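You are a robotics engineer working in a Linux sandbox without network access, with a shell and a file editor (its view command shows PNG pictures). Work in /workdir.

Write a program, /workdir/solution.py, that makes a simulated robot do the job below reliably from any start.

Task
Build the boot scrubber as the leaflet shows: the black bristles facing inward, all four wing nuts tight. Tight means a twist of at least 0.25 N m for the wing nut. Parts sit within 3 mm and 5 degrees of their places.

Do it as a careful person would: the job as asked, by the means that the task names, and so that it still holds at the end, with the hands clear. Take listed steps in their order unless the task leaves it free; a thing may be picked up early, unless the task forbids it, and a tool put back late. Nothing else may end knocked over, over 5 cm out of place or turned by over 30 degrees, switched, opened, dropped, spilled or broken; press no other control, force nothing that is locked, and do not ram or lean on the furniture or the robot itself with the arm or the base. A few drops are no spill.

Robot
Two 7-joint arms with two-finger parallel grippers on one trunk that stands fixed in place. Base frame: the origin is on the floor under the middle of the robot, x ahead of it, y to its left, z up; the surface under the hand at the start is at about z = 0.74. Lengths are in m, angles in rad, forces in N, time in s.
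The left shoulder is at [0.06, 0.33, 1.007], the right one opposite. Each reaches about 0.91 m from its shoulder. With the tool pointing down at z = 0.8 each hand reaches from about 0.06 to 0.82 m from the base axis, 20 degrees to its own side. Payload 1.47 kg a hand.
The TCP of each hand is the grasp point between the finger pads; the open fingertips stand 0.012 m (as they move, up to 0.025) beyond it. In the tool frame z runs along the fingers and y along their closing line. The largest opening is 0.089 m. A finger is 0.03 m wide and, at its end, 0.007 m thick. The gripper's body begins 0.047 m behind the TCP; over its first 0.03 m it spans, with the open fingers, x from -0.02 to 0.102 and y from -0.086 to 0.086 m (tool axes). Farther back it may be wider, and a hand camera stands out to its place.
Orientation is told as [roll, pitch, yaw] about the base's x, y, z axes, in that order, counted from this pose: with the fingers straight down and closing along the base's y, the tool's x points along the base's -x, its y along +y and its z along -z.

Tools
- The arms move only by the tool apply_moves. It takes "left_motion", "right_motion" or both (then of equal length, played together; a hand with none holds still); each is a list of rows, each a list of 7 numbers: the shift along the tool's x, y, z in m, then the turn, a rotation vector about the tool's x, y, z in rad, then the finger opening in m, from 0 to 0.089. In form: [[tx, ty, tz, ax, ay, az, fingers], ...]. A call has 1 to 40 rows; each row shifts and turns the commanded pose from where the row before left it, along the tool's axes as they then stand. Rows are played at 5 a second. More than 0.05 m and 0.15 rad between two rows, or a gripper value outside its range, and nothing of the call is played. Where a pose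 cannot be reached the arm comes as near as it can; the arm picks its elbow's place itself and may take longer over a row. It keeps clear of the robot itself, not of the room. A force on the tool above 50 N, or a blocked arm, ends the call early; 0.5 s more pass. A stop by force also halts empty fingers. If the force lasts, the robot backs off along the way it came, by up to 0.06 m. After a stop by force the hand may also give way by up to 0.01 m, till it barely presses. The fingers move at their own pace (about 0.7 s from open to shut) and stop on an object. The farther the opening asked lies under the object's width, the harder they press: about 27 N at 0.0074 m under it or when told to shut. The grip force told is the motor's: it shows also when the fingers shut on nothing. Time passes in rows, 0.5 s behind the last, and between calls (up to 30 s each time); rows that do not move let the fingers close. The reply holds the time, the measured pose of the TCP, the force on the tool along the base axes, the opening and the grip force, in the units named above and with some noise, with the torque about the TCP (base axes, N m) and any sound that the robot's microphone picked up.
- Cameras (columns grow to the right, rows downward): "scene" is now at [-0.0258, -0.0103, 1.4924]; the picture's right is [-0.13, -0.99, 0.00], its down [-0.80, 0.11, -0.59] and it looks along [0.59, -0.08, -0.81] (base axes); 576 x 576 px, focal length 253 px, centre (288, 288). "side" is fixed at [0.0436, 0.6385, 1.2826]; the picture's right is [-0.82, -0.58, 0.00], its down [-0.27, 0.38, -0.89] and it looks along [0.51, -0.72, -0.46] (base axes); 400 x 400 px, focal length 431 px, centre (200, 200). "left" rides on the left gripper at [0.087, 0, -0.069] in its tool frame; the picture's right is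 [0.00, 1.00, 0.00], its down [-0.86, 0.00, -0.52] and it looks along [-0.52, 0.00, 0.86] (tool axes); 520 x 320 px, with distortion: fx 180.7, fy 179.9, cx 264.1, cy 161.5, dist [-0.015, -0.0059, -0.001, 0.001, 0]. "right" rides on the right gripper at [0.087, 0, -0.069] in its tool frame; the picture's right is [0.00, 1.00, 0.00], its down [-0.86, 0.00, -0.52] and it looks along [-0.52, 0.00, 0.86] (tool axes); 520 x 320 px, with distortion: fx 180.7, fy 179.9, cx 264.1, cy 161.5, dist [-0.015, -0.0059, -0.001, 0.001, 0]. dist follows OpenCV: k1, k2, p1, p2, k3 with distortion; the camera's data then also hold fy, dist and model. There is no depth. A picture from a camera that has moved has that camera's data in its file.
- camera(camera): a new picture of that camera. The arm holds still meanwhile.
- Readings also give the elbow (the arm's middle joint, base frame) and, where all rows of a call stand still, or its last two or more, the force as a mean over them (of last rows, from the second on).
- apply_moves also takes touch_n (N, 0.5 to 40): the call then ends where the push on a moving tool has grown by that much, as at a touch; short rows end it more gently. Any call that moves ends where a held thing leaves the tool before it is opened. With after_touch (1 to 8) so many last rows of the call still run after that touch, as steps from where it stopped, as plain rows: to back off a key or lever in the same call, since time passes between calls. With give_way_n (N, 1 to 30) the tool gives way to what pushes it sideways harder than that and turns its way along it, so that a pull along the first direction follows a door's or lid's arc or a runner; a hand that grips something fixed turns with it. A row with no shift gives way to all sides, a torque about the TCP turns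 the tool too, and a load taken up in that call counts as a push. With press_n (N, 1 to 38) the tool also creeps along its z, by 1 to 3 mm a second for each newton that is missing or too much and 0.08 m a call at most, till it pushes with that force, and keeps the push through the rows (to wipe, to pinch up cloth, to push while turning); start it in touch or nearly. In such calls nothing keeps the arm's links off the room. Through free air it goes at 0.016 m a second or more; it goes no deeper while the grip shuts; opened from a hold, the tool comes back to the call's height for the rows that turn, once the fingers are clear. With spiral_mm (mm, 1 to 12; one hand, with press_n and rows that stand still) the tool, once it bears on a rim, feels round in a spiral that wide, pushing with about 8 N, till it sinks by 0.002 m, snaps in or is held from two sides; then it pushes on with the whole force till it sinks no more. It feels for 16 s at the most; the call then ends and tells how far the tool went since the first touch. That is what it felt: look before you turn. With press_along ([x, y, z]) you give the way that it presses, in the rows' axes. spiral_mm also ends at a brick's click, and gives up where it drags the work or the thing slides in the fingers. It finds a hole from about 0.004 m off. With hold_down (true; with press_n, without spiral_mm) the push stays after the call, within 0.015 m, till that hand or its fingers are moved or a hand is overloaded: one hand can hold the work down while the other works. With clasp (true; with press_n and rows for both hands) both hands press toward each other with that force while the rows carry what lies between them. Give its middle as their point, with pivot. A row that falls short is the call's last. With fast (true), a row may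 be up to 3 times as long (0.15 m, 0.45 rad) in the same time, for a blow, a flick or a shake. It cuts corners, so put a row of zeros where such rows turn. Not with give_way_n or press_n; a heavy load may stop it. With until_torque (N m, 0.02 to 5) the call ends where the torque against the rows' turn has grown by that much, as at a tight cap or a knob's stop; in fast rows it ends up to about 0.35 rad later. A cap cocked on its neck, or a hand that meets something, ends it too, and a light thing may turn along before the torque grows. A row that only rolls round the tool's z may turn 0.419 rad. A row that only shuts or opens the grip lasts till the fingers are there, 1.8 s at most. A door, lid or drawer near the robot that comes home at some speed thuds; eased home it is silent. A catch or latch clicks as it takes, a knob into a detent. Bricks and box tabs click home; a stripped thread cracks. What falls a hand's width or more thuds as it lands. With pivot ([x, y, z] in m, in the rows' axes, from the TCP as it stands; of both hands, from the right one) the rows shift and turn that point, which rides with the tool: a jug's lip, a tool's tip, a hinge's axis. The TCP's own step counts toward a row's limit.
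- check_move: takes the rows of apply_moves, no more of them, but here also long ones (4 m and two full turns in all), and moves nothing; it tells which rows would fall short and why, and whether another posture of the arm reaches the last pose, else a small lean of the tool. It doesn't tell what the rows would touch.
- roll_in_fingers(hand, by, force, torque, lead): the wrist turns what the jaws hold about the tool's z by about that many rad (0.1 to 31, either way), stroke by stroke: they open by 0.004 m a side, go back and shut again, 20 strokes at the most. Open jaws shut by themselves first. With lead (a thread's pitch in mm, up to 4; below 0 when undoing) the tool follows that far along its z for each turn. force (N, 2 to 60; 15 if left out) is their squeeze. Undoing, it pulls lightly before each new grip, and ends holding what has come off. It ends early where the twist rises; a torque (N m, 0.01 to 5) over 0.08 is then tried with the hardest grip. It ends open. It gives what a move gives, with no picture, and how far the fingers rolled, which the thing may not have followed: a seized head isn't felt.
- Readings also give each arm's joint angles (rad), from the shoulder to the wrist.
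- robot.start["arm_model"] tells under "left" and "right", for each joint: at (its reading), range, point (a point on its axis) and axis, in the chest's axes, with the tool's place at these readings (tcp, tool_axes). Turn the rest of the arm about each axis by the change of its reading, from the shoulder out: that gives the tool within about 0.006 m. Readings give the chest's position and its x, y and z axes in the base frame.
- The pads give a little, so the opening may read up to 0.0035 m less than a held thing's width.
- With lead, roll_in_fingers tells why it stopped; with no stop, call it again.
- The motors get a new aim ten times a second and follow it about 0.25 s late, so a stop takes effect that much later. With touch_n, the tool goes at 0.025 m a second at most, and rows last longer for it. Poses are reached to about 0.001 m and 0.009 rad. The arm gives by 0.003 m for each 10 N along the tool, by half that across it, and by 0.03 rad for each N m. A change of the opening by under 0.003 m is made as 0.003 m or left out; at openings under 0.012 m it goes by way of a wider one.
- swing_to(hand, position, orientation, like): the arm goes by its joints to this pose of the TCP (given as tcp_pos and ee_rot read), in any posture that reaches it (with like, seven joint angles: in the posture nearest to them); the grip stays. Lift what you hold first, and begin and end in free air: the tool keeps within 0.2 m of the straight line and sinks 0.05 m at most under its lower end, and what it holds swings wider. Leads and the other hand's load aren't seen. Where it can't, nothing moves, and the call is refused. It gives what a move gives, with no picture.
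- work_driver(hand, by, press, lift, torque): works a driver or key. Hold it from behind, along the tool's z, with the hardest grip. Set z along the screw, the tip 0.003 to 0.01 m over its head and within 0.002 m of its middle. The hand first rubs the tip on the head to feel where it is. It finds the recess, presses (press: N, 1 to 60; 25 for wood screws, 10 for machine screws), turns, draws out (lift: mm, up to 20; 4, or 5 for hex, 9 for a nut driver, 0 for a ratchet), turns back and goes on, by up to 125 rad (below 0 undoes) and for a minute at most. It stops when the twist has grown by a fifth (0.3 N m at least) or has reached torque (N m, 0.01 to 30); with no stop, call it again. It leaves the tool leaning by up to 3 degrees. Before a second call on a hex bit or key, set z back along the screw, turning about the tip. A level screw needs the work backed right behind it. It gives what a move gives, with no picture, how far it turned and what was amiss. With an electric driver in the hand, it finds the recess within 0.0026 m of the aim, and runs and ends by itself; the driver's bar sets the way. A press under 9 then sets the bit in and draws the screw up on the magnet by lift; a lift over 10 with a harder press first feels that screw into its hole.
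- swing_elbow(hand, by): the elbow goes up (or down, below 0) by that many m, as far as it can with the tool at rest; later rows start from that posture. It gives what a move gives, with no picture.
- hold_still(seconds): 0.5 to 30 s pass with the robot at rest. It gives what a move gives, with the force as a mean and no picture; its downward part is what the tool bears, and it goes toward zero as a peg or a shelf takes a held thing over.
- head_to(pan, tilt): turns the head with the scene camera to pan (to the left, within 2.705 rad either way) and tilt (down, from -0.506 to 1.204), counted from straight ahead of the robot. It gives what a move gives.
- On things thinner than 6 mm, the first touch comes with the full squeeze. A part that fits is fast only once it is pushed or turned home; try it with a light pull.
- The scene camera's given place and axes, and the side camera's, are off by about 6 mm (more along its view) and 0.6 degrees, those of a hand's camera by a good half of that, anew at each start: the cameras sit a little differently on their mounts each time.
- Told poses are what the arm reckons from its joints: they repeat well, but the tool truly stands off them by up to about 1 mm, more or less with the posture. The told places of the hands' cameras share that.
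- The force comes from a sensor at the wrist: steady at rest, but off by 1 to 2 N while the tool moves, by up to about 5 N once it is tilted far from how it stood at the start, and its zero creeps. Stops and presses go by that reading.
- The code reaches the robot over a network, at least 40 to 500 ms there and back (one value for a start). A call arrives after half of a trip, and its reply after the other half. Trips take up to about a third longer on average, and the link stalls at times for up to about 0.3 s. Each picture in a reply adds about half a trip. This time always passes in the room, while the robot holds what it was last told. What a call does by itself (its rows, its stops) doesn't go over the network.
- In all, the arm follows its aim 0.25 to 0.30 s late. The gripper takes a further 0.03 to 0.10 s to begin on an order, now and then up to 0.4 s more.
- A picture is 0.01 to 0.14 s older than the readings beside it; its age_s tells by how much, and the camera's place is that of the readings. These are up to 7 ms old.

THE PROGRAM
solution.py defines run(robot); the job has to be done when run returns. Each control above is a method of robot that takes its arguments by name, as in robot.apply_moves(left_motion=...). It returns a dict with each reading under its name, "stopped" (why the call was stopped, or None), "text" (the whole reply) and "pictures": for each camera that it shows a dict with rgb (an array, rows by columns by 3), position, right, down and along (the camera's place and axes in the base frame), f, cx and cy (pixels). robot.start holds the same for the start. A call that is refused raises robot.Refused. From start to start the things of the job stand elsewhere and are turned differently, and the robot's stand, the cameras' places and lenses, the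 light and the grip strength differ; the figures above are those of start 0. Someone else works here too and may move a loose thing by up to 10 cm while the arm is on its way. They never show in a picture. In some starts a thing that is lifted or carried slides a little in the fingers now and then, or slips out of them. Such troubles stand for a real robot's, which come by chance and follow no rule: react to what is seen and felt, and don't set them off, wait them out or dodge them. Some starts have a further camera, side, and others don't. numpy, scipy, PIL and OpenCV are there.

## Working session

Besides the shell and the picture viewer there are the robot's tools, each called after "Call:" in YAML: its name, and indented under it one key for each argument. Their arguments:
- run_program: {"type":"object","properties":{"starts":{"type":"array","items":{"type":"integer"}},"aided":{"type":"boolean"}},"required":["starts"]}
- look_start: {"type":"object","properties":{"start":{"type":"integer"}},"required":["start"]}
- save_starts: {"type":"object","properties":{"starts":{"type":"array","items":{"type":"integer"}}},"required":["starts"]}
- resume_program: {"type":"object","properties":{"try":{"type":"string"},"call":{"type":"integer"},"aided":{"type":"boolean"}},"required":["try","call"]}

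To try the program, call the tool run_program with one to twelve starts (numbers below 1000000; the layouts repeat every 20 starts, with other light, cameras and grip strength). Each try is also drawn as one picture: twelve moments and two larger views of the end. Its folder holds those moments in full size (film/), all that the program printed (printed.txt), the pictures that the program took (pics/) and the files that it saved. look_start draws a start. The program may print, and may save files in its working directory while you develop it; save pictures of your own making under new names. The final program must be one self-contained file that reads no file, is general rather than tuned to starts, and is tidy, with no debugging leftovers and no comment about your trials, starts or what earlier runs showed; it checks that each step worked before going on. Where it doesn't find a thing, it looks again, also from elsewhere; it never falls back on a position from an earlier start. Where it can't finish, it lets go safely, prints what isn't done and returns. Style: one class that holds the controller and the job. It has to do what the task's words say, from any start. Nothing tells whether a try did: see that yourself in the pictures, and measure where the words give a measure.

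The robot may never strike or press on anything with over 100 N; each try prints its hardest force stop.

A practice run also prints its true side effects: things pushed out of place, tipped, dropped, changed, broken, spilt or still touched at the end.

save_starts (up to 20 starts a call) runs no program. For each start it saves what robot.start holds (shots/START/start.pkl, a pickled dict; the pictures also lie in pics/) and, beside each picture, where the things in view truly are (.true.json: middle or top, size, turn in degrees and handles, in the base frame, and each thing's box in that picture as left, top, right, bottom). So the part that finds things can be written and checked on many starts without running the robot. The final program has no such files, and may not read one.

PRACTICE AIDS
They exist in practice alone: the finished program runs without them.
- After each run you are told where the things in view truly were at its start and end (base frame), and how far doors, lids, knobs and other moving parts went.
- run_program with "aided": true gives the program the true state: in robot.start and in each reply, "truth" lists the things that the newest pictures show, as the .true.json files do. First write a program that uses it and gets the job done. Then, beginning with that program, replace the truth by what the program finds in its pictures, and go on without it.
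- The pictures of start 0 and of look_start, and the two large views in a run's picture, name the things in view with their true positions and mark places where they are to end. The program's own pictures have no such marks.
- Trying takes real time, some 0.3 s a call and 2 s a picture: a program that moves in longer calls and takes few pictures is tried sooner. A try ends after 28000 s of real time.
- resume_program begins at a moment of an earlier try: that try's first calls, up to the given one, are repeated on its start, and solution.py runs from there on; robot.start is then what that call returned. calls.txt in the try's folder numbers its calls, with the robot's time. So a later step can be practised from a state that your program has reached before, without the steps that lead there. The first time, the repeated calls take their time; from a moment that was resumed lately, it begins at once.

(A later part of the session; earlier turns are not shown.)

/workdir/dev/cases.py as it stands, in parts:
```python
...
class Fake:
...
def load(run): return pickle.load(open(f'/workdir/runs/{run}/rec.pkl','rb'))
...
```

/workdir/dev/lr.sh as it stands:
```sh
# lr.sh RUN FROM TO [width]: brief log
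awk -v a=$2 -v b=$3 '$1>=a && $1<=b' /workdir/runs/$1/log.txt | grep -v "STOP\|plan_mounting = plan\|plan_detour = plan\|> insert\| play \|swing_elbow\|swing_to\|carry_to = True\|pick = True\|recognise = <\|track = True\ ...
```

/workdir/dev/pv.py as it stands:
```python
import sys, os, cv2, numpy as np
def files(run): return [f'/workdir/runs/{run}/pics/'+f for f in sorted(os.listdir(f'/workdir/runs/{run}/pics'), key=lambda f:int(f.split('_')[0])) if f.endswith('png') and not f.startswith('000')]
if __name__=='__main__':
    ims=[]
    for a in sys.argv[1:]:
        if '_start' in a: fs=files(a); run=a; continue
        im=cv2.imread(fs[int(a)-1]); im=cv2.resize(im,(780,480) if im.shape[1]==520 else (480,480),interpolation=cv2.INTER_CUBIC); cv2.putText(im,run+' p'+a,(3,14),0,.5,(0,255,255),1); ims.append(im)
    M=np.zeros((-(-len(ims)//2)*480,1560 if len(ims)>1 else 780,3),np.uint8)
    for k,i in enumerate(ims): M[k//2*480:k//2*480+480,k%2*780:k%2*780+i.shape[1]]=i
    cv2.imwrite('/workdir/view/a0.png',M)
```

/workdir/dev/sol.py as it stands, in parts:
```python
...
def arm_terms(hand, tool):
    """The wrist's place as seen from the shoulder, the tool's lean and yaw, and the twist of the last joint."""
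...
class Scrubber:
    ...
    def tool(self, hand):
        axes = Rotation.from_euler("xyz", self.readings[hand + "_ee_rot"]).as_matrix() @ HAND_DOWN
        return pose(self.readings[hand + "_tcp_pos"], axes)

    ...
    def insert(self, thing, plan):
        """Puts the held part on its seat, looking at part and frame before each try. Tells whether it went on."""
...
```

```bash
cd /workdir; grep "survey =" runs/017_start58/log.txt | cut -c1-700; sh dev/lr.sh 017_start55 355 400 | cut -c1-170 | grep -v "row 1 (" ; python - <<'E'
import sys; sys.path.insert(0,'/workdir/dev')
from cases import *
for run,h,ns in (('017_start55','right',range(362,392,2)),('017_start41','left',range(372,392,2)),('017_start58','left',(1024,1026,1028,1030,1100,1104,1105,1106,1107,1110,1112,1116,1118,1119,1121,1122,1130,1138,1140))):
    st,rec,cs=load(run); job=Scrubber(Fake(st))
    for n in ns:
        nm,k,r=rec[n-1]
        if h+'_elbow' in r:
            job.readings.update(r); a=arm_terms(h,job.tool(h)); print(run[-2:],n,nm[:6],r[h+'_tcp_pos'],'r%.2f tw%.2f'%(a.radius,a.twist),'lean%.2f'%np.linalg.norm(a.lean),np.round(r[h+'_joint angles'],2),np.round(r[h+'_elbow'],2))
E
python dev/pv.py 017_start58 12 30 32 123
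```

```text
  32 p 12     77  survey = None frame<0.5571 0.0406 0.7400 y-0.2 t0.1> leaflet<0.7934 0.0234 0.7400 y-79.8 t0.0> sole brush<0.5890 -0.1614 0.7400 y179.5 t0.0> sole brush<0.6620 0.2531 0.7400 y-15.9 t0.0> side brush<0.5918 -0.2562 0.7400 y-177.4 t0.0> side brush<0.7576 0.4097 0.7401 y-152.1 t0.0> peg board<0.4495 -0.2565 0.7400 y90.4 t0.0> wing nut<0.4061 -0.0793 0.7400 y-82.2 t0.0> wing nut<0.5063 -0.4046 0.7400 y-84.8 t0.0> wing nut<0.4474 -0.4116 0.7400 y-165.4 t0.0> wing nut<0.4540 0.2512 0.7400 y-104.2 t0.0> cpu4.1
 375 p 68 727 tighten = .560 N<.617 -.038 .832 y86 t0>
 376 p 68 728 ARM right hand out of reach, approached as far as the arm can row 2 (row 2: joint 7 at its end (1 is at the shoulder); short by 0.004 m and 0.07 rad)
 386 p 69 737 ARM right hand out of reach, approached as far as the arm can row 4 (row 4: joint 7 at its end (1 is at the shoulder); short by 0.001 m and 0.07 rad)
 387 p 69 738 ARM right hand out of reach, approached as far as the arm can row 3 (row 3: joint 7 at its end (1 is at the shoulder); short by 0.001 m and 0.07 rad)
55 362 hold_s [0.6179, -0.0379, 0.862] r0.63 tw2.51 lean0.00 [ 0.26  0.66  0.3   1.44 -0.21  1.07 -0.51] [ 0.27 -0.26  1.21]
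55 364 hold_s [0.6178, -0.0384, 0.8625] r0.63 tw2.55 lean0.00 [ 0.26  0.66  0.3   1.44 -0.21  1.07 -0.47] [ 0.27 -0.26  1.21]
55 366 hold_s [0.6178, -0.0382, 0.8622] r0.63 tw2.59 lean0.00 [ 0.27  0.66  0.29  1.44 -0.2   1.07 -0.44] [ 0.27 -0.26  1.21]
55 368 hold_s [0.6178, -0.0383, 0.8617] r0.63 tw2.63 lean0.00 [ 0.28  0.66  0.28  1.44 -0.2   1.07 -0.4 ] [ 0.27 -0.26  1.21]
55 370 apply_ [0.618, -0.0378, 0.8633] r0.63 tw2.67 lean0.00 [ 0.28  0.66  0.27  1.44 -0.19  1.07 -0.36] [ 0.27 -0.26  1.21]
55 372 apply_ [0.6179, -0.038, 0.8633] r0.63 tw5.80 lean0.01 [-0.3   1.24  1.46  1.36 -1.24  1.54 -3.06] [ 0.34 -0.36  1.1 ]
55 374 apply_ [0.6177, -0.0381, 0.8634] r0.63 tw5.81 lean0.01 [-0.3   1.24  1.46  1.37 -1.24  1.54 -3.06] [ 0.34 -0.36  1.1 ]
55 376 apply_ [0.6167, -0.0377, 0.8934] r0.63 tw5.78 lean0.01 [-0.28  1.42  1.75  1.32 -1.47  1.78 -3.06] [ 0.35 -0.36  1.06]
55 378 apply_ [0.6161, -0.0375, 0.894] r0.63 tw5.78 lean0.01 [-0.26  1.5   1.85  1.32 -1.57  1.86 -3.06] [ 0.35 -0.36  1.04]
55 380 apply_ [0.6164, -0.0379, 0.8937] r0.63 tw5.78 lean0.01 [-0.26  1.5   1.85  1.32 -1.57  1.86 -3.06] [ 0.35 -0.36  1.04]
55 382 apply_ [0.6145, -0.038, 0.8942] r0.63 tw5.77 lean0.01 [-0.25  1.52  1.89  1.33 -1.61  1.89 -3.06] [ 0.36 -0.36  1.04]
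55 384 swing_ [0.6144, -0.0382, 0.8941] r0.63 tw5.78 lean0.01 [-0.27  1.46  1.8   1.33 -1.52  1.82 -3.06] [ 0.35 -0.36  1.05]
55 386 apply_ [0.6146, -0.039, 0.8942] r0.63 tw5.77 lean0.01 [-0.28  1.46  1.81  1.34 -1.53  1.83 -3.06] [ 0.35 -0.36  1.05]
55 388 apply_ [0.6147, -0.039, 0.8942] r0.63 tw5.77 lean0.01 [-0.28  1.46  1.81  1.34 -1.53  1.83 -3.06] [ 0.35 -0.36  1.05]
55 390 apply_ [0.6147, -0.039, 0.8942] r0.63 tw5.77 lean0.01 [-0.28  1.46  1.81  1.34 -1.53  1.83 -3.06] [ 0.35 -0.36  1.05]
41 372 apply_ [0.4287, 0.0411, 0.8627] r0.47 tw2.27 lean0.00 [-0.01  0.18  0.69  2.2  -0.15  0.82 -0.76] [0.15 0.3  1.29]
41 374 apply_ [0.429, 0.0416, 0.8622] r0.47 tw5.42 lean0.00 [ 0.3   0.14  0.37  2.2  -0.08  0.81  2.33] [0.14 0.28 1.29]
41 376 hold_s [0.4286, 0.0413, 0.8626] r0.47 tw5.41 lean0.00 [ 0.3   0.14  0.37  2.2  -0.08  0.81  2.33] [0.14 0.28 1.29]
41 378 hold_s [0.4286, 0.0413, 0.8627] r0.47 tw5.38 lean0.00 [ 0.3   0.14  0.37  2.2  -0.08  0.81  2.29] [0.14 0.28 1.29]
41 380 hold_s [0.4286, 0.0413, 0.8626] r0.47 tw5.34 lean0.00 [ 0.3   0.14  0.37  2.2  -0.08  0.81  2.26] [0.14 0.28 1.29]
41 382 hold_s [0.4286, 0.0413, 0.8628] r0.47 tw5.29 lean0.00 [ 0.3   0.14  0.38  2.2  -0.08  0.81  2.21] [0.14 0.28 1.29]
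41 384 apply_ [0.4285, 0.0414, 0.8628] r0.47 tw5.27 lean0.00 [ 0.29  0.14  0.38  2.2  -0.08  0.81  2.18] [0.14 0.28 1.29]
41 386 apply_ [0.4279, 0.0409, 0.8608] r0.47 tw0.79 lean0.01 [ 1.83  1.77 -1.94  2.08  1.56  1.99  3.06] [0.03 0.04 0.97]
41 388 apply_ [0.4276, 0.0408, 0.8624] r0.47 tw-0.12 lean0.00 [ 1.86  1.69 -1.9   2.07  1.52  1.92  2.14] [0.02 0.04 0.99]
41 390 apply_ [0.4276, 0.0408, 0.8624] r0.47 tw-0.12 lean0.00 [ 1.86  1.69 -1.9   2.07  1.52  1.92  2.14] [0.02 0.04 0.99]
58 1024 apply_ [0.5989, 0.164, 0.9148] r0.56 tw4.40 lean0.00 [-2.05 -0.56  2.17  1.71  0.5   1.15  0.93] [0.18 0.19 1.24]
58 1026 apply_ [0.6222, 0.1452, 0.8919] r0.59 tw4.53 lean0.00 [-2.13 -0.67  2.23  1.59  0.57  1.16  1.04] [0.21 0.18 1.22]
58 1028 apply_ [0.6221, 0.1447, 0.8639] r0.59 tw4.53 lean0.01 [-2.12 -0.71  2.24  1.63  0.6   1.1   1.02] [0.21 0.17 1.21]
58 1030 apply_ [0.6219, 0.1443, 0.8637] r0.59 tw1.48 lean0.00 [-2.4  -0.57  2.62  1.65  0.32  1.01 -1.87] [0.22 0.22 1.23]
58 1100 apply_ [0.6218, 0.1451, 0.8627] r0.59 tw3.49 lean0.00 [-2.13 -0.71  2.24  1.63  0.61  1.1  -0.02] [0.21 0.17 1.21]
58 1104 apply_ [0.6217, 0.145, 0.8625] r0.59 tw3.39 lean0.00 [-2.14 -0.71  2.26  1.63  0.6   1.1  -0.11] [0.21 0.17 1.21]
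58 1105 apply_ [0.6217, 0.145, 0.8625] r0.59 tw3.39 lean0.00 [-2.14 -0.71  2.26  1.63  0.6   1.1  -0.11] [0.21 0.17 1.21]
58 1106 apply_ [0.6214, 0.1444, 0.863] r0.59 tw0.26 lean0.01 [-1.93 -1.04  1.82  1.59  1.02  1.35  2.83] [0.2  0.1  1.14]
58 1107 apply_ [0.6226, 0.1456, 0.8626] r0.59 tw0.25 lean0.00 [-1.94 -1.03  1.82  1.59  1.03  1.35  2.82] [0.2  0.11 1.15]
58 1110 hold_s [0.6224, 0.1454, 0.8627] r0.59 tw0.25 lean0.01 [-1.94 -1.03  1.82  1.59  1.03  1.35  2.83] [0.2  0.11 1.14]
58 1112 apply_ [0.6226, 0.1459, 0.8628] r0.59 tw0.59 lean0.00 [-1.92 -1.47  1.4   1.56  1.48  1.74  3.06] [0.21 0.07 1.04]
58 1116 hold_s [0.6214, 0.1448, 0.8624] r0.59 tw0.22 lean0.00 [-1.93 -1.53  1.35  1.56  1.53  1.79  2.68] [0.21 0.07 1.03]
58 1118 apply_ [0.6212, 0.1443, 0.8926] r0.59 tw0.19 lean0.01 [-1.95 -1.49  1.3   1.52  1.51  1.84  2.67] [0.22 0.08 1.04]
58 1119 apply_ [0.6129, 0.1735, 0.9061] r0.58 tw0.40 lean0.00 [-1.95 -1.48  1.28  1.58  1.47  1.86  2.85] [0.21 0.08 1.05]
58 1122 apply_ [0.6179, 0.1693, 0.906] r0.58 tw0.61 lean0.01 [-2.   -1.58  1.18  1.56  1.58  1.95  3.06] [0.22 0.08 1.02]
58 1130 apply_ [0.6178, 0.1701, 0.9064] r0.58 tw0.61 lean0.00 [-2.   -1.58  1.18  1.56  1.58  1.95  3.06] [0.22 0.08 1.03]
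58 1138 swing_ [0.6177, 0.1699, 0.9064] r0.58 tw0.61 lean0.01 [-1.99 -1.56  1.21  1.56  1.56  1.93  3.06] [0.22 0.08 1.03]
58 1140 apply_ [0.4254, 0.2248, 1.0072] r0.38 tw0.61 lean0.01 [-1.63 -1.55  0.89  2.12  1.15  2.12  2.73] [0.12 0.04 1.05]
```

View /workdir/view/a0.png

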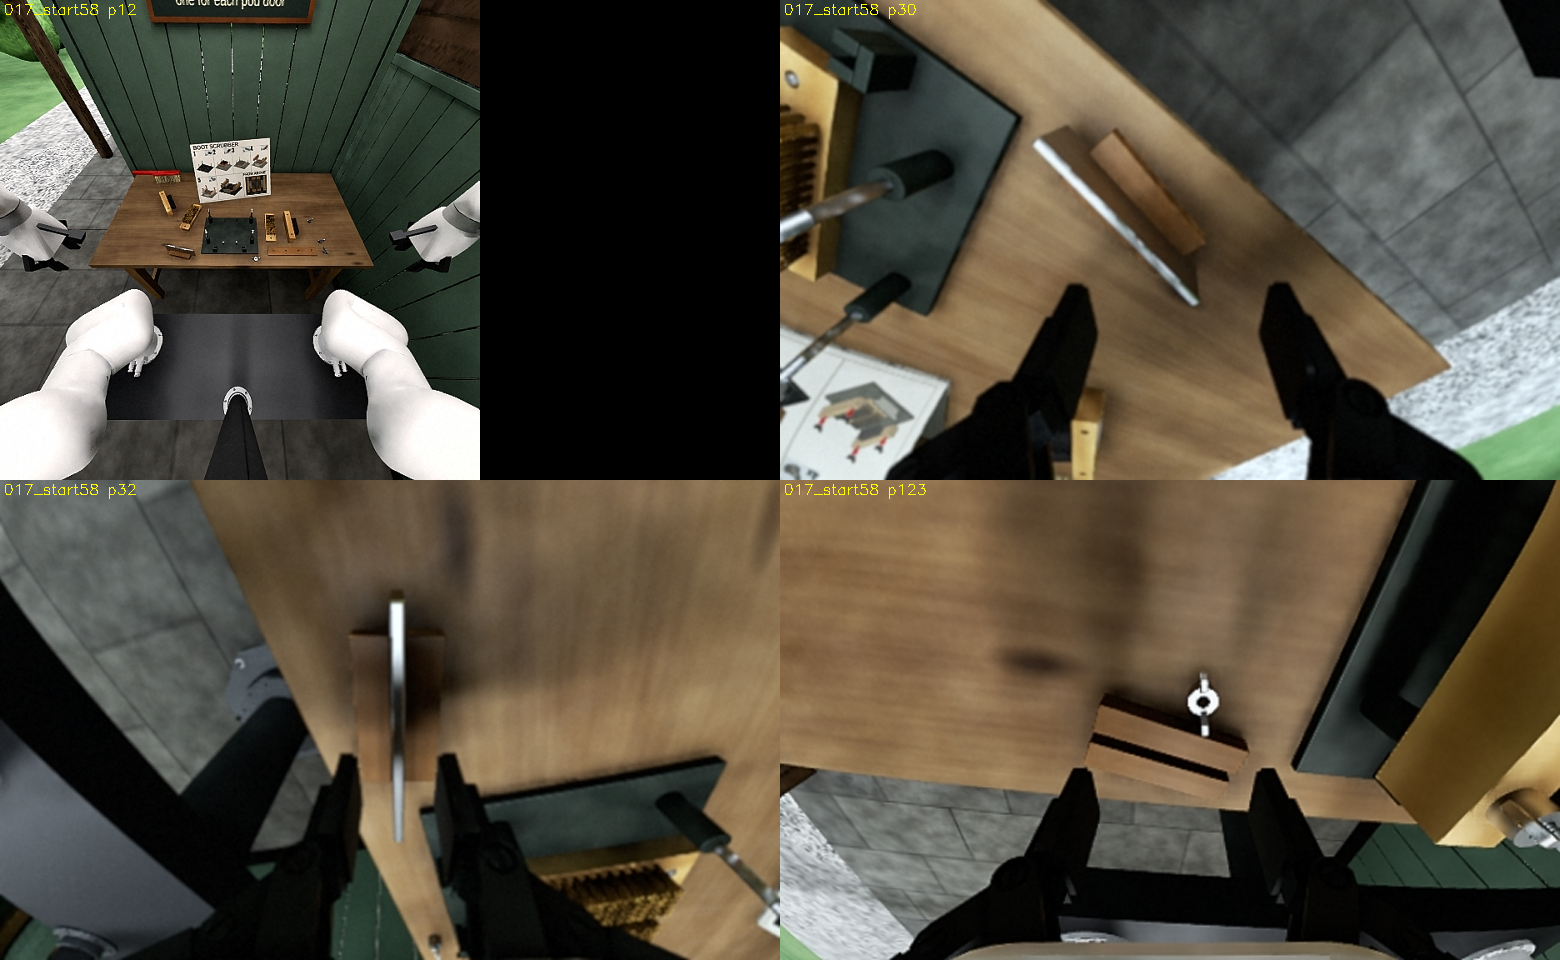

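```bash
cd /workdir/dev; wc -l src/*.py; cat src/00_head.py src/10_shapes.py src/20_pictures.py
```

```text
  102 src/00_head.py
  147 src/10_shapes.py
  145 src/20_pictures.py
  201 src/30_search.py
  201 src/40_plan.py
  803 src/50_job.py
 1599 total
"""Builds the boot scrubber: sole brushes, mud bar, side brushes, then four wing nuts."""
import functools
import itertools
from types import SimpleNamespace as Record

import cv2
import numpy as np
from scipy import ndimage
from scipy.optimize import least_squares
from scipy.spatial import KDTree
from scipy.spatial.transform import Rotation

TABLE = 0.74                        # height of the bench top
SIDE = {"left": 1, "right": -1}
OTHER = {"left": "right", "right": "left"}
UP = np.array([0.0, 0.0, 1.0])
HAND_DOWN = np.diag([-1.0, 1.0, -1.0])

# How surfaces look. Bare steel is METAL where it mirrors the sky and MIRROR where it mirrors the bench.
BENCH, WOOD, FIBRE, BLACK, METAL, MIRROR, PLATE, ORANGE, PAPER, ROOM, UNSEEN = range(11)
# look, share; then against the bench: log brightness, spread; redness, its slope, spread; yellowness, spread
TINTS = [
    (BENCH, 0.8, 0.0, 0.16, 1.0, -0.35, 0.07, 0.0, 0.011),
    (BENCH, 0.2, -0.6, 0.45, 1.2, -0.35, 0.18, 0.0, 0.022),
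    (WOOD, 0.5, 0.48, 0.17, 0.97, -1.2, 0.19, 0.058, 0.021),
    (WOOD, 0.3, -0.4, 0.4, 1.76, -0.65, 0.2, 0.067, 0.02),
    (WOOD, 0.2, -1.2, 0.35, 2.45, -0.55, 0.3, 0.096, 0.05),
    (FIBRE, 1.0, -0.65, 0.4, 1.85, -0.75, 0.28, 0.125, 0.046),
    (BLACK, 0.8, -2.0, 0.45, 0.1, 0.0, 0.22, 0.0, 0.04),
    (BLACK, 0.2, -1.2, 0.5, 0.8, 0.0, 0.5, 0.0, 0.05),
    (METAL, 0.55, 0.5, 0.3, 0.08, -0.1, 0.17, 0.008, 0.015),
    (METAL, 0.45, -0.5, 0.5, 0.15, 0.0, 0.25, 0.04, 0.04),
    (MIRROR, 0.8, -0.65, 0.4, 1.1, -1.0, 0.4, 0.01, 0.027),
    (MIRROR, 0.2, -1.0, 0.5, 0.2, 0.0, 0.35, 0.06, 0.05),
    (PLATE, 0.85, -0.45, 0.35, -0.14, 0.0, 0.14, 0.092, 0.032),
    (PLATE, 0.15, -2.0, 0.5, 0.1, 0.0, 0.35, 0.09, 0.08),
    (ORANGE, 0.9, -0.05, 0.3, 1.42, -0.75, 0.18, 0.0, 0.018),
    (ORANGE, 0.1, -1.7, 0.35, 2.1, 0.0, 0.5, -0.1, 0.08),
    (PAPER, 0.6, 0.6, 0.25, 0.09, -0.1, 0.1, 0.02, 0.012),
    (PAPER, 0.4, -0.5, 0.6, 0.35, 0.1, 0.4, 0.035, 0.03),
]


# ---------------------------------------------------------------- poses

def spin(rotation_vector):
    if np.ndim(rotation_vector) == 1:
        return cv2.Rodrigues(np.array(rotation_vector, float))[0]
    return Rotation.from_rotvec(rotation_vector).as_matrix()


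def pose(point=(0, 0, 0), axes=np.eye(3)):
    result = np.eye(4)
    result[:3, :3], result[:3, 3] = axes, point
    return result


def flat(x, y, z, yaw=0.0):
    return pose((x, y, z), spin(UP * yaw))


def shifted(place, by):
    return pose(place[:3, 3] + by, place[:3, :3])


def nudged(place, change):
    """The pose shifted by change[:3] and turned by change[3:], both in its own axes."""
    return place @ pose(change[:3], spin(change[3:6]))


def carry(place, points):
    return points @ place[:3, :3].T + place[:3, 3]


def unit(vectors):
    return vectors / (np.linalg.norm(vectors, axis=-1, keepdims=True) + 1e-12)


def inverse(place):
    return pose(-place[:3, 3] @ place[:3, :3], place[:3, :3].T)


def tilt(place):
    return np.arccos(np.clip(place[2, 2], -1, 1))


def wrap(angle):
    return (angle + np.pi) % (2 * np.pi) - np.pi


def swing(start, end):
    """The smallest rotation vector that takes one direction to another."""
    normal = start[[1, 2, 0]] * end[[2, 0, 1]] - start[[2, 0, 1]] * end[[1, 2, 0]]
    return unit(normal) * np.arctan2(np.linalg.norm(normal), start @ end)


def gap(a, b):
    """Distance and angle between two poses."""
    cosine = (np.trace(a[:3, :3].T @ b[:3, :3]) - 1) / 2
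    return np.linalg.norm(a[:3, 3] - b[:3, 3]), np.arccos(np.clip(cosine, -1, 1))


# ---------------------------------------------------------------- shapes (drawn in mm)

def prism(outline, low, high, look, order=(0, 1, 2), crisp=True):
    """A convex solid: the outline swept from low to high, its axes then put in that order."""
    n = len(outline)
    corners = np.array([(*q, z) for z in (low, high) for q in outline])[:, order] / 1000
    faces = [list(range(n)), list(range(n, 2 * n))]
    faces += [[i, (i + 1) % n, (i + 1) % n + n, i + n] for i in range(n)]
    first = corners[[face[:3] for face in faces]]
    normals = unit(np.cross(first[:, 1] - first[:, 0], first[:, 2] - first[:, 1]))
    normals *= np.sign(((first[:, 0] - corners.mean(0)) * normals).sum(1))[:, None]
    edges = [edge for i in range(n) for edge in (
        (i, (i + 1) % n, 0, i + 2), (i + n, (i + 1) % n + n, 1, i + 2), (i, i + n, i + 2, (i - 1) % n + 2))]
    wire = np.vstack([np.linspace(corners[a], corners[b], 2 + int(np.linalg.norm(corners[a] - corners[b]) / 0.02))
                      for a, b, _, _ in edges])
    return Record(corners=corners, faces=faces, edges=edges, wire=np.unique(wire, axis=0), normals=normals,
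                  offsets=(normals * first[:, 0]).sum(1), look=look, crisp=crisp)


def block(x, y, z, look, crisp=True):
    return prism([(x[0], y[0]), (x[1], y[0]), (x[1], y[1]), (x[0], y[1])], *z, look, crisp=crisp)


def rod(x, y, radius, z, look, crisp=True, sides=16):
    angles = np.arange(sides) * 2 * np.pi / sides
    return prism(np.c_[x + radius * np.cos(angles), y + radius * np.sin(angles)], *z, look, crisp=crisp)


def depth_in(solid, points):
    return (solid.offsets - points @ solid.normals.T).min(-1)


def hidden(points, eye, solids):
    """Which of the points the solids hide from the eye."""
    sight = eye - points
    start = points + unit(sight) * 0.0006
    result = np.zeros(len(points), bool)
    for solid in solids:
        rate = sight @ solid.normals.T + 1e-12
        crossing = (solid.offsets - start @ solid.normals.T) / rate
        result |= np.where(rate < 0, crossing, 0).max(1) < np.where(rate > 0, crossing, 1).min(1)
    return result


def skin(solids, spacing):
    """Evenly spread surface points with their normals, areas and looks."""
    rows = []
    for solid in solids:
        for face, normal in zip(solid.faces, solid.normals):
            ring = solid.corners[face]
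            along = unit(ring[1] - ring[0])
            basis = np.array([along, np.cross(normal, along)])
            plane = (ring - ring[0]) @ basis.T
            size = np.ptp(plane, axis=0)
            counts = np.maximum(np.round(size / spacing), 1).astype(int)
            grid = plane.min(0) + (np.indices(counts).reshape(2, -1).T + 0.5) * size / counts
            points = ring[0] + grid @ basis
            keep = depth_in(solid, points) > -1e-6
            for other in solids:
                if other is not solid:
                    keep &= depth_in(other, points + normal * 0.0002) < 0
            rows += [(*q, *normal, np.prod(size / counts), solid.look) for q in points[keep]]
    rows = np.array(rows, np.float32)
    return Record(points=rows[:, :3], normals=rows[:, 3:6], areas=rows[:, 6], looks=rows[:, 7].astype(int))


def seams(solids, spacing):
    """Points along the crisp edges, with the edges' directions and their two faces' normals."""
    rows, creased = [], []
    for solid in (solid for solid in solids if solid.crisp):
        for a, b, one, two in solid.edges:
            start, step = solid.corners[a], solid.corners[b] - solid.corners[a]
            length = np.linalg.norm(step)
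            count = max(round(length / spacing), int(length > 0.001))
            rows += [(start + step * (i + 0.5) / count, unit(step), solid.normals[one], solid.normals[two])
                     for i in range(count)]
            creased += [solid.look != PLATE and solid.normals[one] @ solid.normals[two] < 0.3] * count
    points, tangents, one, two = np.array(rows).reshape(-1, 4, 3).transpose(1, 0, 2)
    return Record(points=points, tangents=tangents, faces=np.array([one, two]), creased=np.array(creased))


def shape(solids, spacing, seam_spacing=0.004, rolls=(0,)):
    """A thing's model. rolls are the angles about its x, in degrees, at which it can lie on the bench."""
    corners = np.vstack([solid.corners for solid in solids])
    return Record(solids=solids, corners=corners, middle=(corners.min(0) + corners.max(0)) / 2,
                  size=np.ptp(corners, axis=0), skin=skin(solids, spacing), seams=seams(solids, seam_spacing),
                  cloud=np.vstack([corners, skin(solids, max(spacing / 3, 0.005)).points]), sights=None,
                  hull=[block(*zip(corners.min(0) * 1000, corners.max(0) * 1000), BLACK)],
                  attitudes=spin(np.outer(np.radians(rolls), (1, 0, 0))))


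def make_shapes():
    """The things on the bench. Each has x along its length and stands on z = 0."""
    both = (-1, 1)
    frame = [block((-124.8, 99.6), (-134.5, 134.5), (3, 11.3), PLATE), block((-99, 75), (-110, 110), (0, 3), PLATE, False)]
    for a, b in itertools.product(both, both):
        frame += [rod(74 * a, 31 * b, 3, (11, 32), METAL, sides=8),
                  rod(65 * a, 105 * b, 9.7, (11, 51), PLATE, sides=12),
                  rod(65 * a, 105 * b, 3.5, (51, 108), METAL, sides=8),
                  block(sorted((-110 + 4 * a, -110 + 11 * a)), sorted((59 * b, 79 * b)), (11, 39), PLATE)]
    frame += [block((-114, -106), sorted((72 * b, 79 * b)), (11, 39), PLATE, False) for b in both]
    sole = [block((-90, 90), (-25, 25), (0, 18), WOOD), block((-57, 57), (-22, 22), (18, 42), FIBRE, False)]
    sole += [rod(74 * a, 0, 4.35, (-0.05, 18.05), BLACK) for a in both]
    side = [block((-90, 90), (-14, 14), (0, 40), WOOD), block((-45, 45), (14, 42), (3, 37), BLACK, False)]
    side += [rod(65 * a, 0, 4.35, (-0.05, 40.05), BLACK) for a in both]
    wing = np.array([(6, 10), (11, 18.5), (14, 20.5), (18, 21), (20.5, 15), (17, 8), (9, 3)])
    nut = [rod(0, 0, 9, (0, 10), METAL), rod(0, 0, 4, (-0.05, 10.05), BLACK, sides=12)]
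    nut += [prism(wing * (a, 1), -2, 2, METAL, (0, 2, 1)) for a in both]
    board = [block((-115, 115), (-25, 25), (0, 8), ORANGE)]
    board += [rod(x, 0, 3, (8, 17), ORANGE, False, 6) for x in (-90, -30, 30, 90)]
    rest = [block((-50, 50), sorted((4 * a, 25 * a)), (0, 16), ORANGE) for a in both]
    leaflet = [prism([(0, 0), (135, 265), (137, 264), (2, 0)], -210, 210, PAPER, (2, 0, 1))]
    return {"frame": shape(frame, 0.02), "sole brush": shape(sole, 0.011, rolls=(0, 90, 180)),
            "side brush": shape(side, 0.011, rolls=(0, 90, -90)),
            "mud bar": shape([block((-70, 70), (-3, 3), (0, 45), METAL)], 0.008, rolls=(0, 90)),
            "wing nut": shape(nut, 0.0028, 0.002, rolls=(0, 90, 123)), "peg board": shape(board, 0.013),
            "rest": shape(rest, 0.011), "leaflet": shape(leaflet, 0.03, 0.01)}


SHAPES = make_shapes()


def fingertip(width):
    """How far the fingers reach beyond the TCP at that opening."""
    return np.sqrt(0.055 ** 2 - (0.035465 - (0.0889 - width) / 2) ** 2) - 0.030039


def finger_solids(width):
    tip, inner = fingertip(width) * 1000, width * 500
    outlines = [[(0, 0), (7, 0), (7, -17), (0, -17)], [(0, -17), (11, -17), (11, -42), (0, -42)],
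                [(0, -42), (14, -40), (42, -74), (42, -95), (3, -95)]]
    return [prism((np.array(outline) + (inner, tip)) * (side, 1), -half, half, BLACK, (2, 0, 1))
            for outline, half in zip(outlines, (14, 15, 16)) for side in (-1, 1)]


@functools.lru_cache(None)
def hand_solids(millimetres):
    """The fingers at that opening, then the palm, the camera, the gripper's body and the wrist, in the tool's axes."""
    return finger_solids(millimetres / 1000) + [
        block((-22, 22), (-54, 54), (-80, -46), BLACK), block((60, 110), (-27, 27), (-115, -53), BLACK),
        block((-44, 70), (-56, 56), (-190, -80), BLACK), block((-64, 64), (-64, 64), (-310, -190), BLACK)]



def hand_points(opening):
    return np.vstack([solid.wire for solid in hand_solids(round(1000 * opening))])

# ---------------------------------------------------------------- pictures

def make_view(name, picture, correction):
    """A picture, freed of lens distortion, with its camera. The told place is kept apart from the corrected one."""
    left, _, right = np.linalg.svd(np.array([picture["right"], picture["down"], picture["along"]], float).T)
    told = pose(picture["position"], left @ right)
    focal = np.array([picture["f"], picture.get("fy", picture["f"])])
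    centre = np.array([picture["cx"], picture["cy"]]) - 0.5
    rgb = picture["rgb"].astype(np.float32)
    matrix = np.array([[focal[0], 0, centre[0]], [0, focal[1], centre[1]], [0, 0, 1]])
    maps = cv2.initUndistortRectifyMap(matrix, np.array(picture.get("dist", np.zeros(5)), float), None, matrix,
                                       rgb.shape[1::-1], cv2.CV_32FC1)
    rgb = cv2.remap(rgb, *maps, cv2.INTER_CUBIC, borderMode=cv2.BORDER_REPLICATE).clip(0, 255)
    return Record(name=name, rgb=rgb, told=told, place=nudged(told, correction), focal=focal, centre=centre,
                  tints=None, screens=[], blind=np.zeros(rgb.shape[:2], np.uint8))


def project(view, points, place=None):
    place = view.place if place is None else place
    local = (points - place[:3, 3]) @ place[:3, :3]
    return local[..., :2] / np.maximum(local[..., 2:], 0.005) * view.focal + view.centre


def ground(view, pixels, height):
    """Where the rays of these pixels come to that height."""
    rays = ((pixels - view.centre) / view.focal) @ view.place[:3, :2].T + view.place[:3, 2]
    return view.place[:3, 3] + rays * ((height - view.place[2, 3]) / np.minimum(rays[..., 2], -0.02))[..., None]


def sample(image, pixels, blend=cv2.INTER_LINEAR):
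    """The image at a table of pixels, 0 outside it."""
    return cv2.remap(image, pixels.astype(np.float32), None, blend)


def paint(image, view, solid, place, value):
    """Fills the solid's outline in the image."""
    points = carry(place, solid.wire)
    points = points[(points - view.place[:3, 3]) @ view.place[:3, 2] > 0.02]
    if len(points) > 2:
        pixels = np.round(project(view, points) * 4).astype(np.int32)
        cv2.fillConvexPoly(image, cv2.convexHull(pixels), int(value), shift=2)


def mask_hand(view, tool, width):
    """Marks the part of a hand camera's picture that the hand itself fills."""
    view.screens = [(hand_solids(round(width * 1000))[:6], tool)]
    for solid in view.screens[0][0]:
        paint(view.blind, view, solid, tool, 1)
    view.blind[-14:] = 1
    view.blind = cv2.dilate(view.blind, np.ones((3, 3), np.uint8))


def expected_looks(view, bench, things):
    """What each pixel should show if the things are where they are believed to be."""
    looks = np.full(view.blind.shape, ROOM, np.uint8)
    paint(looks, view, bench, np.eye(4), BENCH)
    layers = []
    for thing in things:
        for solid in SHAPES[thing.kind].solids:
            corners = carry(thing.place, solid.corners)
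            distance = np.linalg.norm(corners.mean(0) - view.place[:3, 3])
            layers.append((corners[:, 2].max() > TABLE + 0.013, -distance, solid, thing.place))
    for *_, solid, place in sorted(layers, key=lambda layer: layer[:2]):
        paint(looks, view, solid, place, solid.look)
    looks[view.blind > 0] = UNSEEN
    return looks


def find_edges(view, model, place, reach, screens=()):
    """Pairs the model's visible edge points with the picture's edges, up to reach pixels off."""
    eye = carry(inverse(place), view.place[:3, 3])
    facing = (model.seams.faces * unit(eye - model.seams.points)).sum(2)
    keep = (facing[0] * facing[1] < 0) | ((facing.min(0) > 0.15) & model.seams.creased)
    keep[keep] = ~hidden(model.seams.points[keep], eye, model.solids)
    points, tangents = model.seams.points[keep], model.seams.tangents[keep]
    world = carry(place, points)
    pixels = project(view, world)
    along = unit(project(view, carry(place, points + tangents * 0.0005)) - pixels)
    keep = (world - view.place[:3, 3]) @ view.place[:3, 2] > 0.02
    keep &= np.all((pixels > 5) & (pixels < np.array(view.blind.shape[::-1]) - (6, 14)), 1)
    framed = keep.sum()
    for solids, stand in view.screens + [(SHAPES[other.kind].solids, other.place) for other in screens]:
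        back = inverse(stand)
        keep &= ~hidden(carry(back, world), carry(back, view.place[:3, 3]), solids)
    if not keep.any():
        return None
    points, pixels, along = points[keep], pixels[keep], along[keep]
    across = along[:, ::-1] * (1, -1)
    steps = np.arange(-reach - 1.5, reach + 1.51, 0.25)
    line = pixels[:, None] + across[:, None] * steps[:, None]
    profile = np.mean([sample(view.rgb, line + along[:, None] * k, cv2.INTER_CUBIC) for k in (-0.7, 0, 0.7)], 0)
    slope = ndimage.gaussian_filter1d(profile, 2.2, axis=1, order=1) * 4
    strength = np.linalg.norm(slope, axis=2)
    peak = (strength >= np.roll(strength, 1, 1)) & (strength > np.roll(strength, -1, 1)) & (abs(steps) <= reach)
    best = (strength * peak * np.exp(-(steps / reach) ** 2)).argmax(1)
    rows = np.arange(len(best))
    before, top, after = (strength[rows, np.clip(best + k, 0, len(steps) - 1)] for k in (-1, 0, 1))
    offset = steps[best] + 0.125 * (before - after) / np.minimum(before - 2 * top + after, -1e-6)
    weight = np.clip((top / np.sqrt(profile[rows, best].mean(1).clip(0) + 20) - 0.4) / 1.2, 0, 1) * peak[rows, best]
    return Record(view=view, points=points, pixels=pixels + across * offset[:, None] * peak[rows, best, None],
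                  across=across, weight=weight, rising=np.sign(slope[rows, best].sum(1)), framed=framed)


def fit_edges(views, model, place, spread, reaches=(4, 2.5, 1.5), screens=(), mount=None, in_sight=0.0):
    """Fits a pose to the edges in the views. spread is how far each of its six parts may be off.

    With mount = (correction, spread) the camera's place on its mount is fitted too. Gives the pose, the share of
    its visible edge points that the pictures bear out, and the camera's correction. The share is marked down where
    the screens leave less than in_sight of the edges to be seen.
    """
    correction, mount_spread = mount or (np.zeros(6), np.zeros(6))
    spreads = np.r_[spread, mount_spread, 0.2]
    free = spreads > 0
    change = np.zeros(13)

    def spell_out(values):
        change[free] = values * spreads[free]
        return nudged(place, change)

    def misses(values):
        now = spell_out(values)
        return np.concatenate([
            ((project(e.view, carry(now, e.points), nudged(e.view.told, correction + change[6:12]) if mount else None)
              - e.pixels) * e.across).sum(1) + change[12] * e.rising for e in edges])

    def cost(values):
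        miss = misses(values)
        return np.r_[weight * np.sign(miss) * np.sqrt(np.log1p((miss / softness) ** 2)), values]

    values, support = np.zeros(free.sum()), 0.0
    for reach in reaches:
        edges = [find_edges(view, model, spell_out(values), reach, screens) for view in views]
        edges = [e for e in edges if e]
        if not edges:
            break
        weight, softness = np.concatenate([e.weight for e in edges]), reach / 3
        values = least_squares(cost, values, method="lm", diff_step=None, xtol=1e-3, ftol=1e-4, max_nfev=150).x
        borne_out = (abs(misses(values)) < 0.8) & (weight > 0.1)
        support = borne_out.sum() / max(len(borne_out), in_sight * sum(e.framed for e in edges), 15 * len(views))
        if mount:
            for view in views:
                view.place = nudged(view.told, correction + change[6:12])
    return spell_out(values), support, correction + change[6:12]
```

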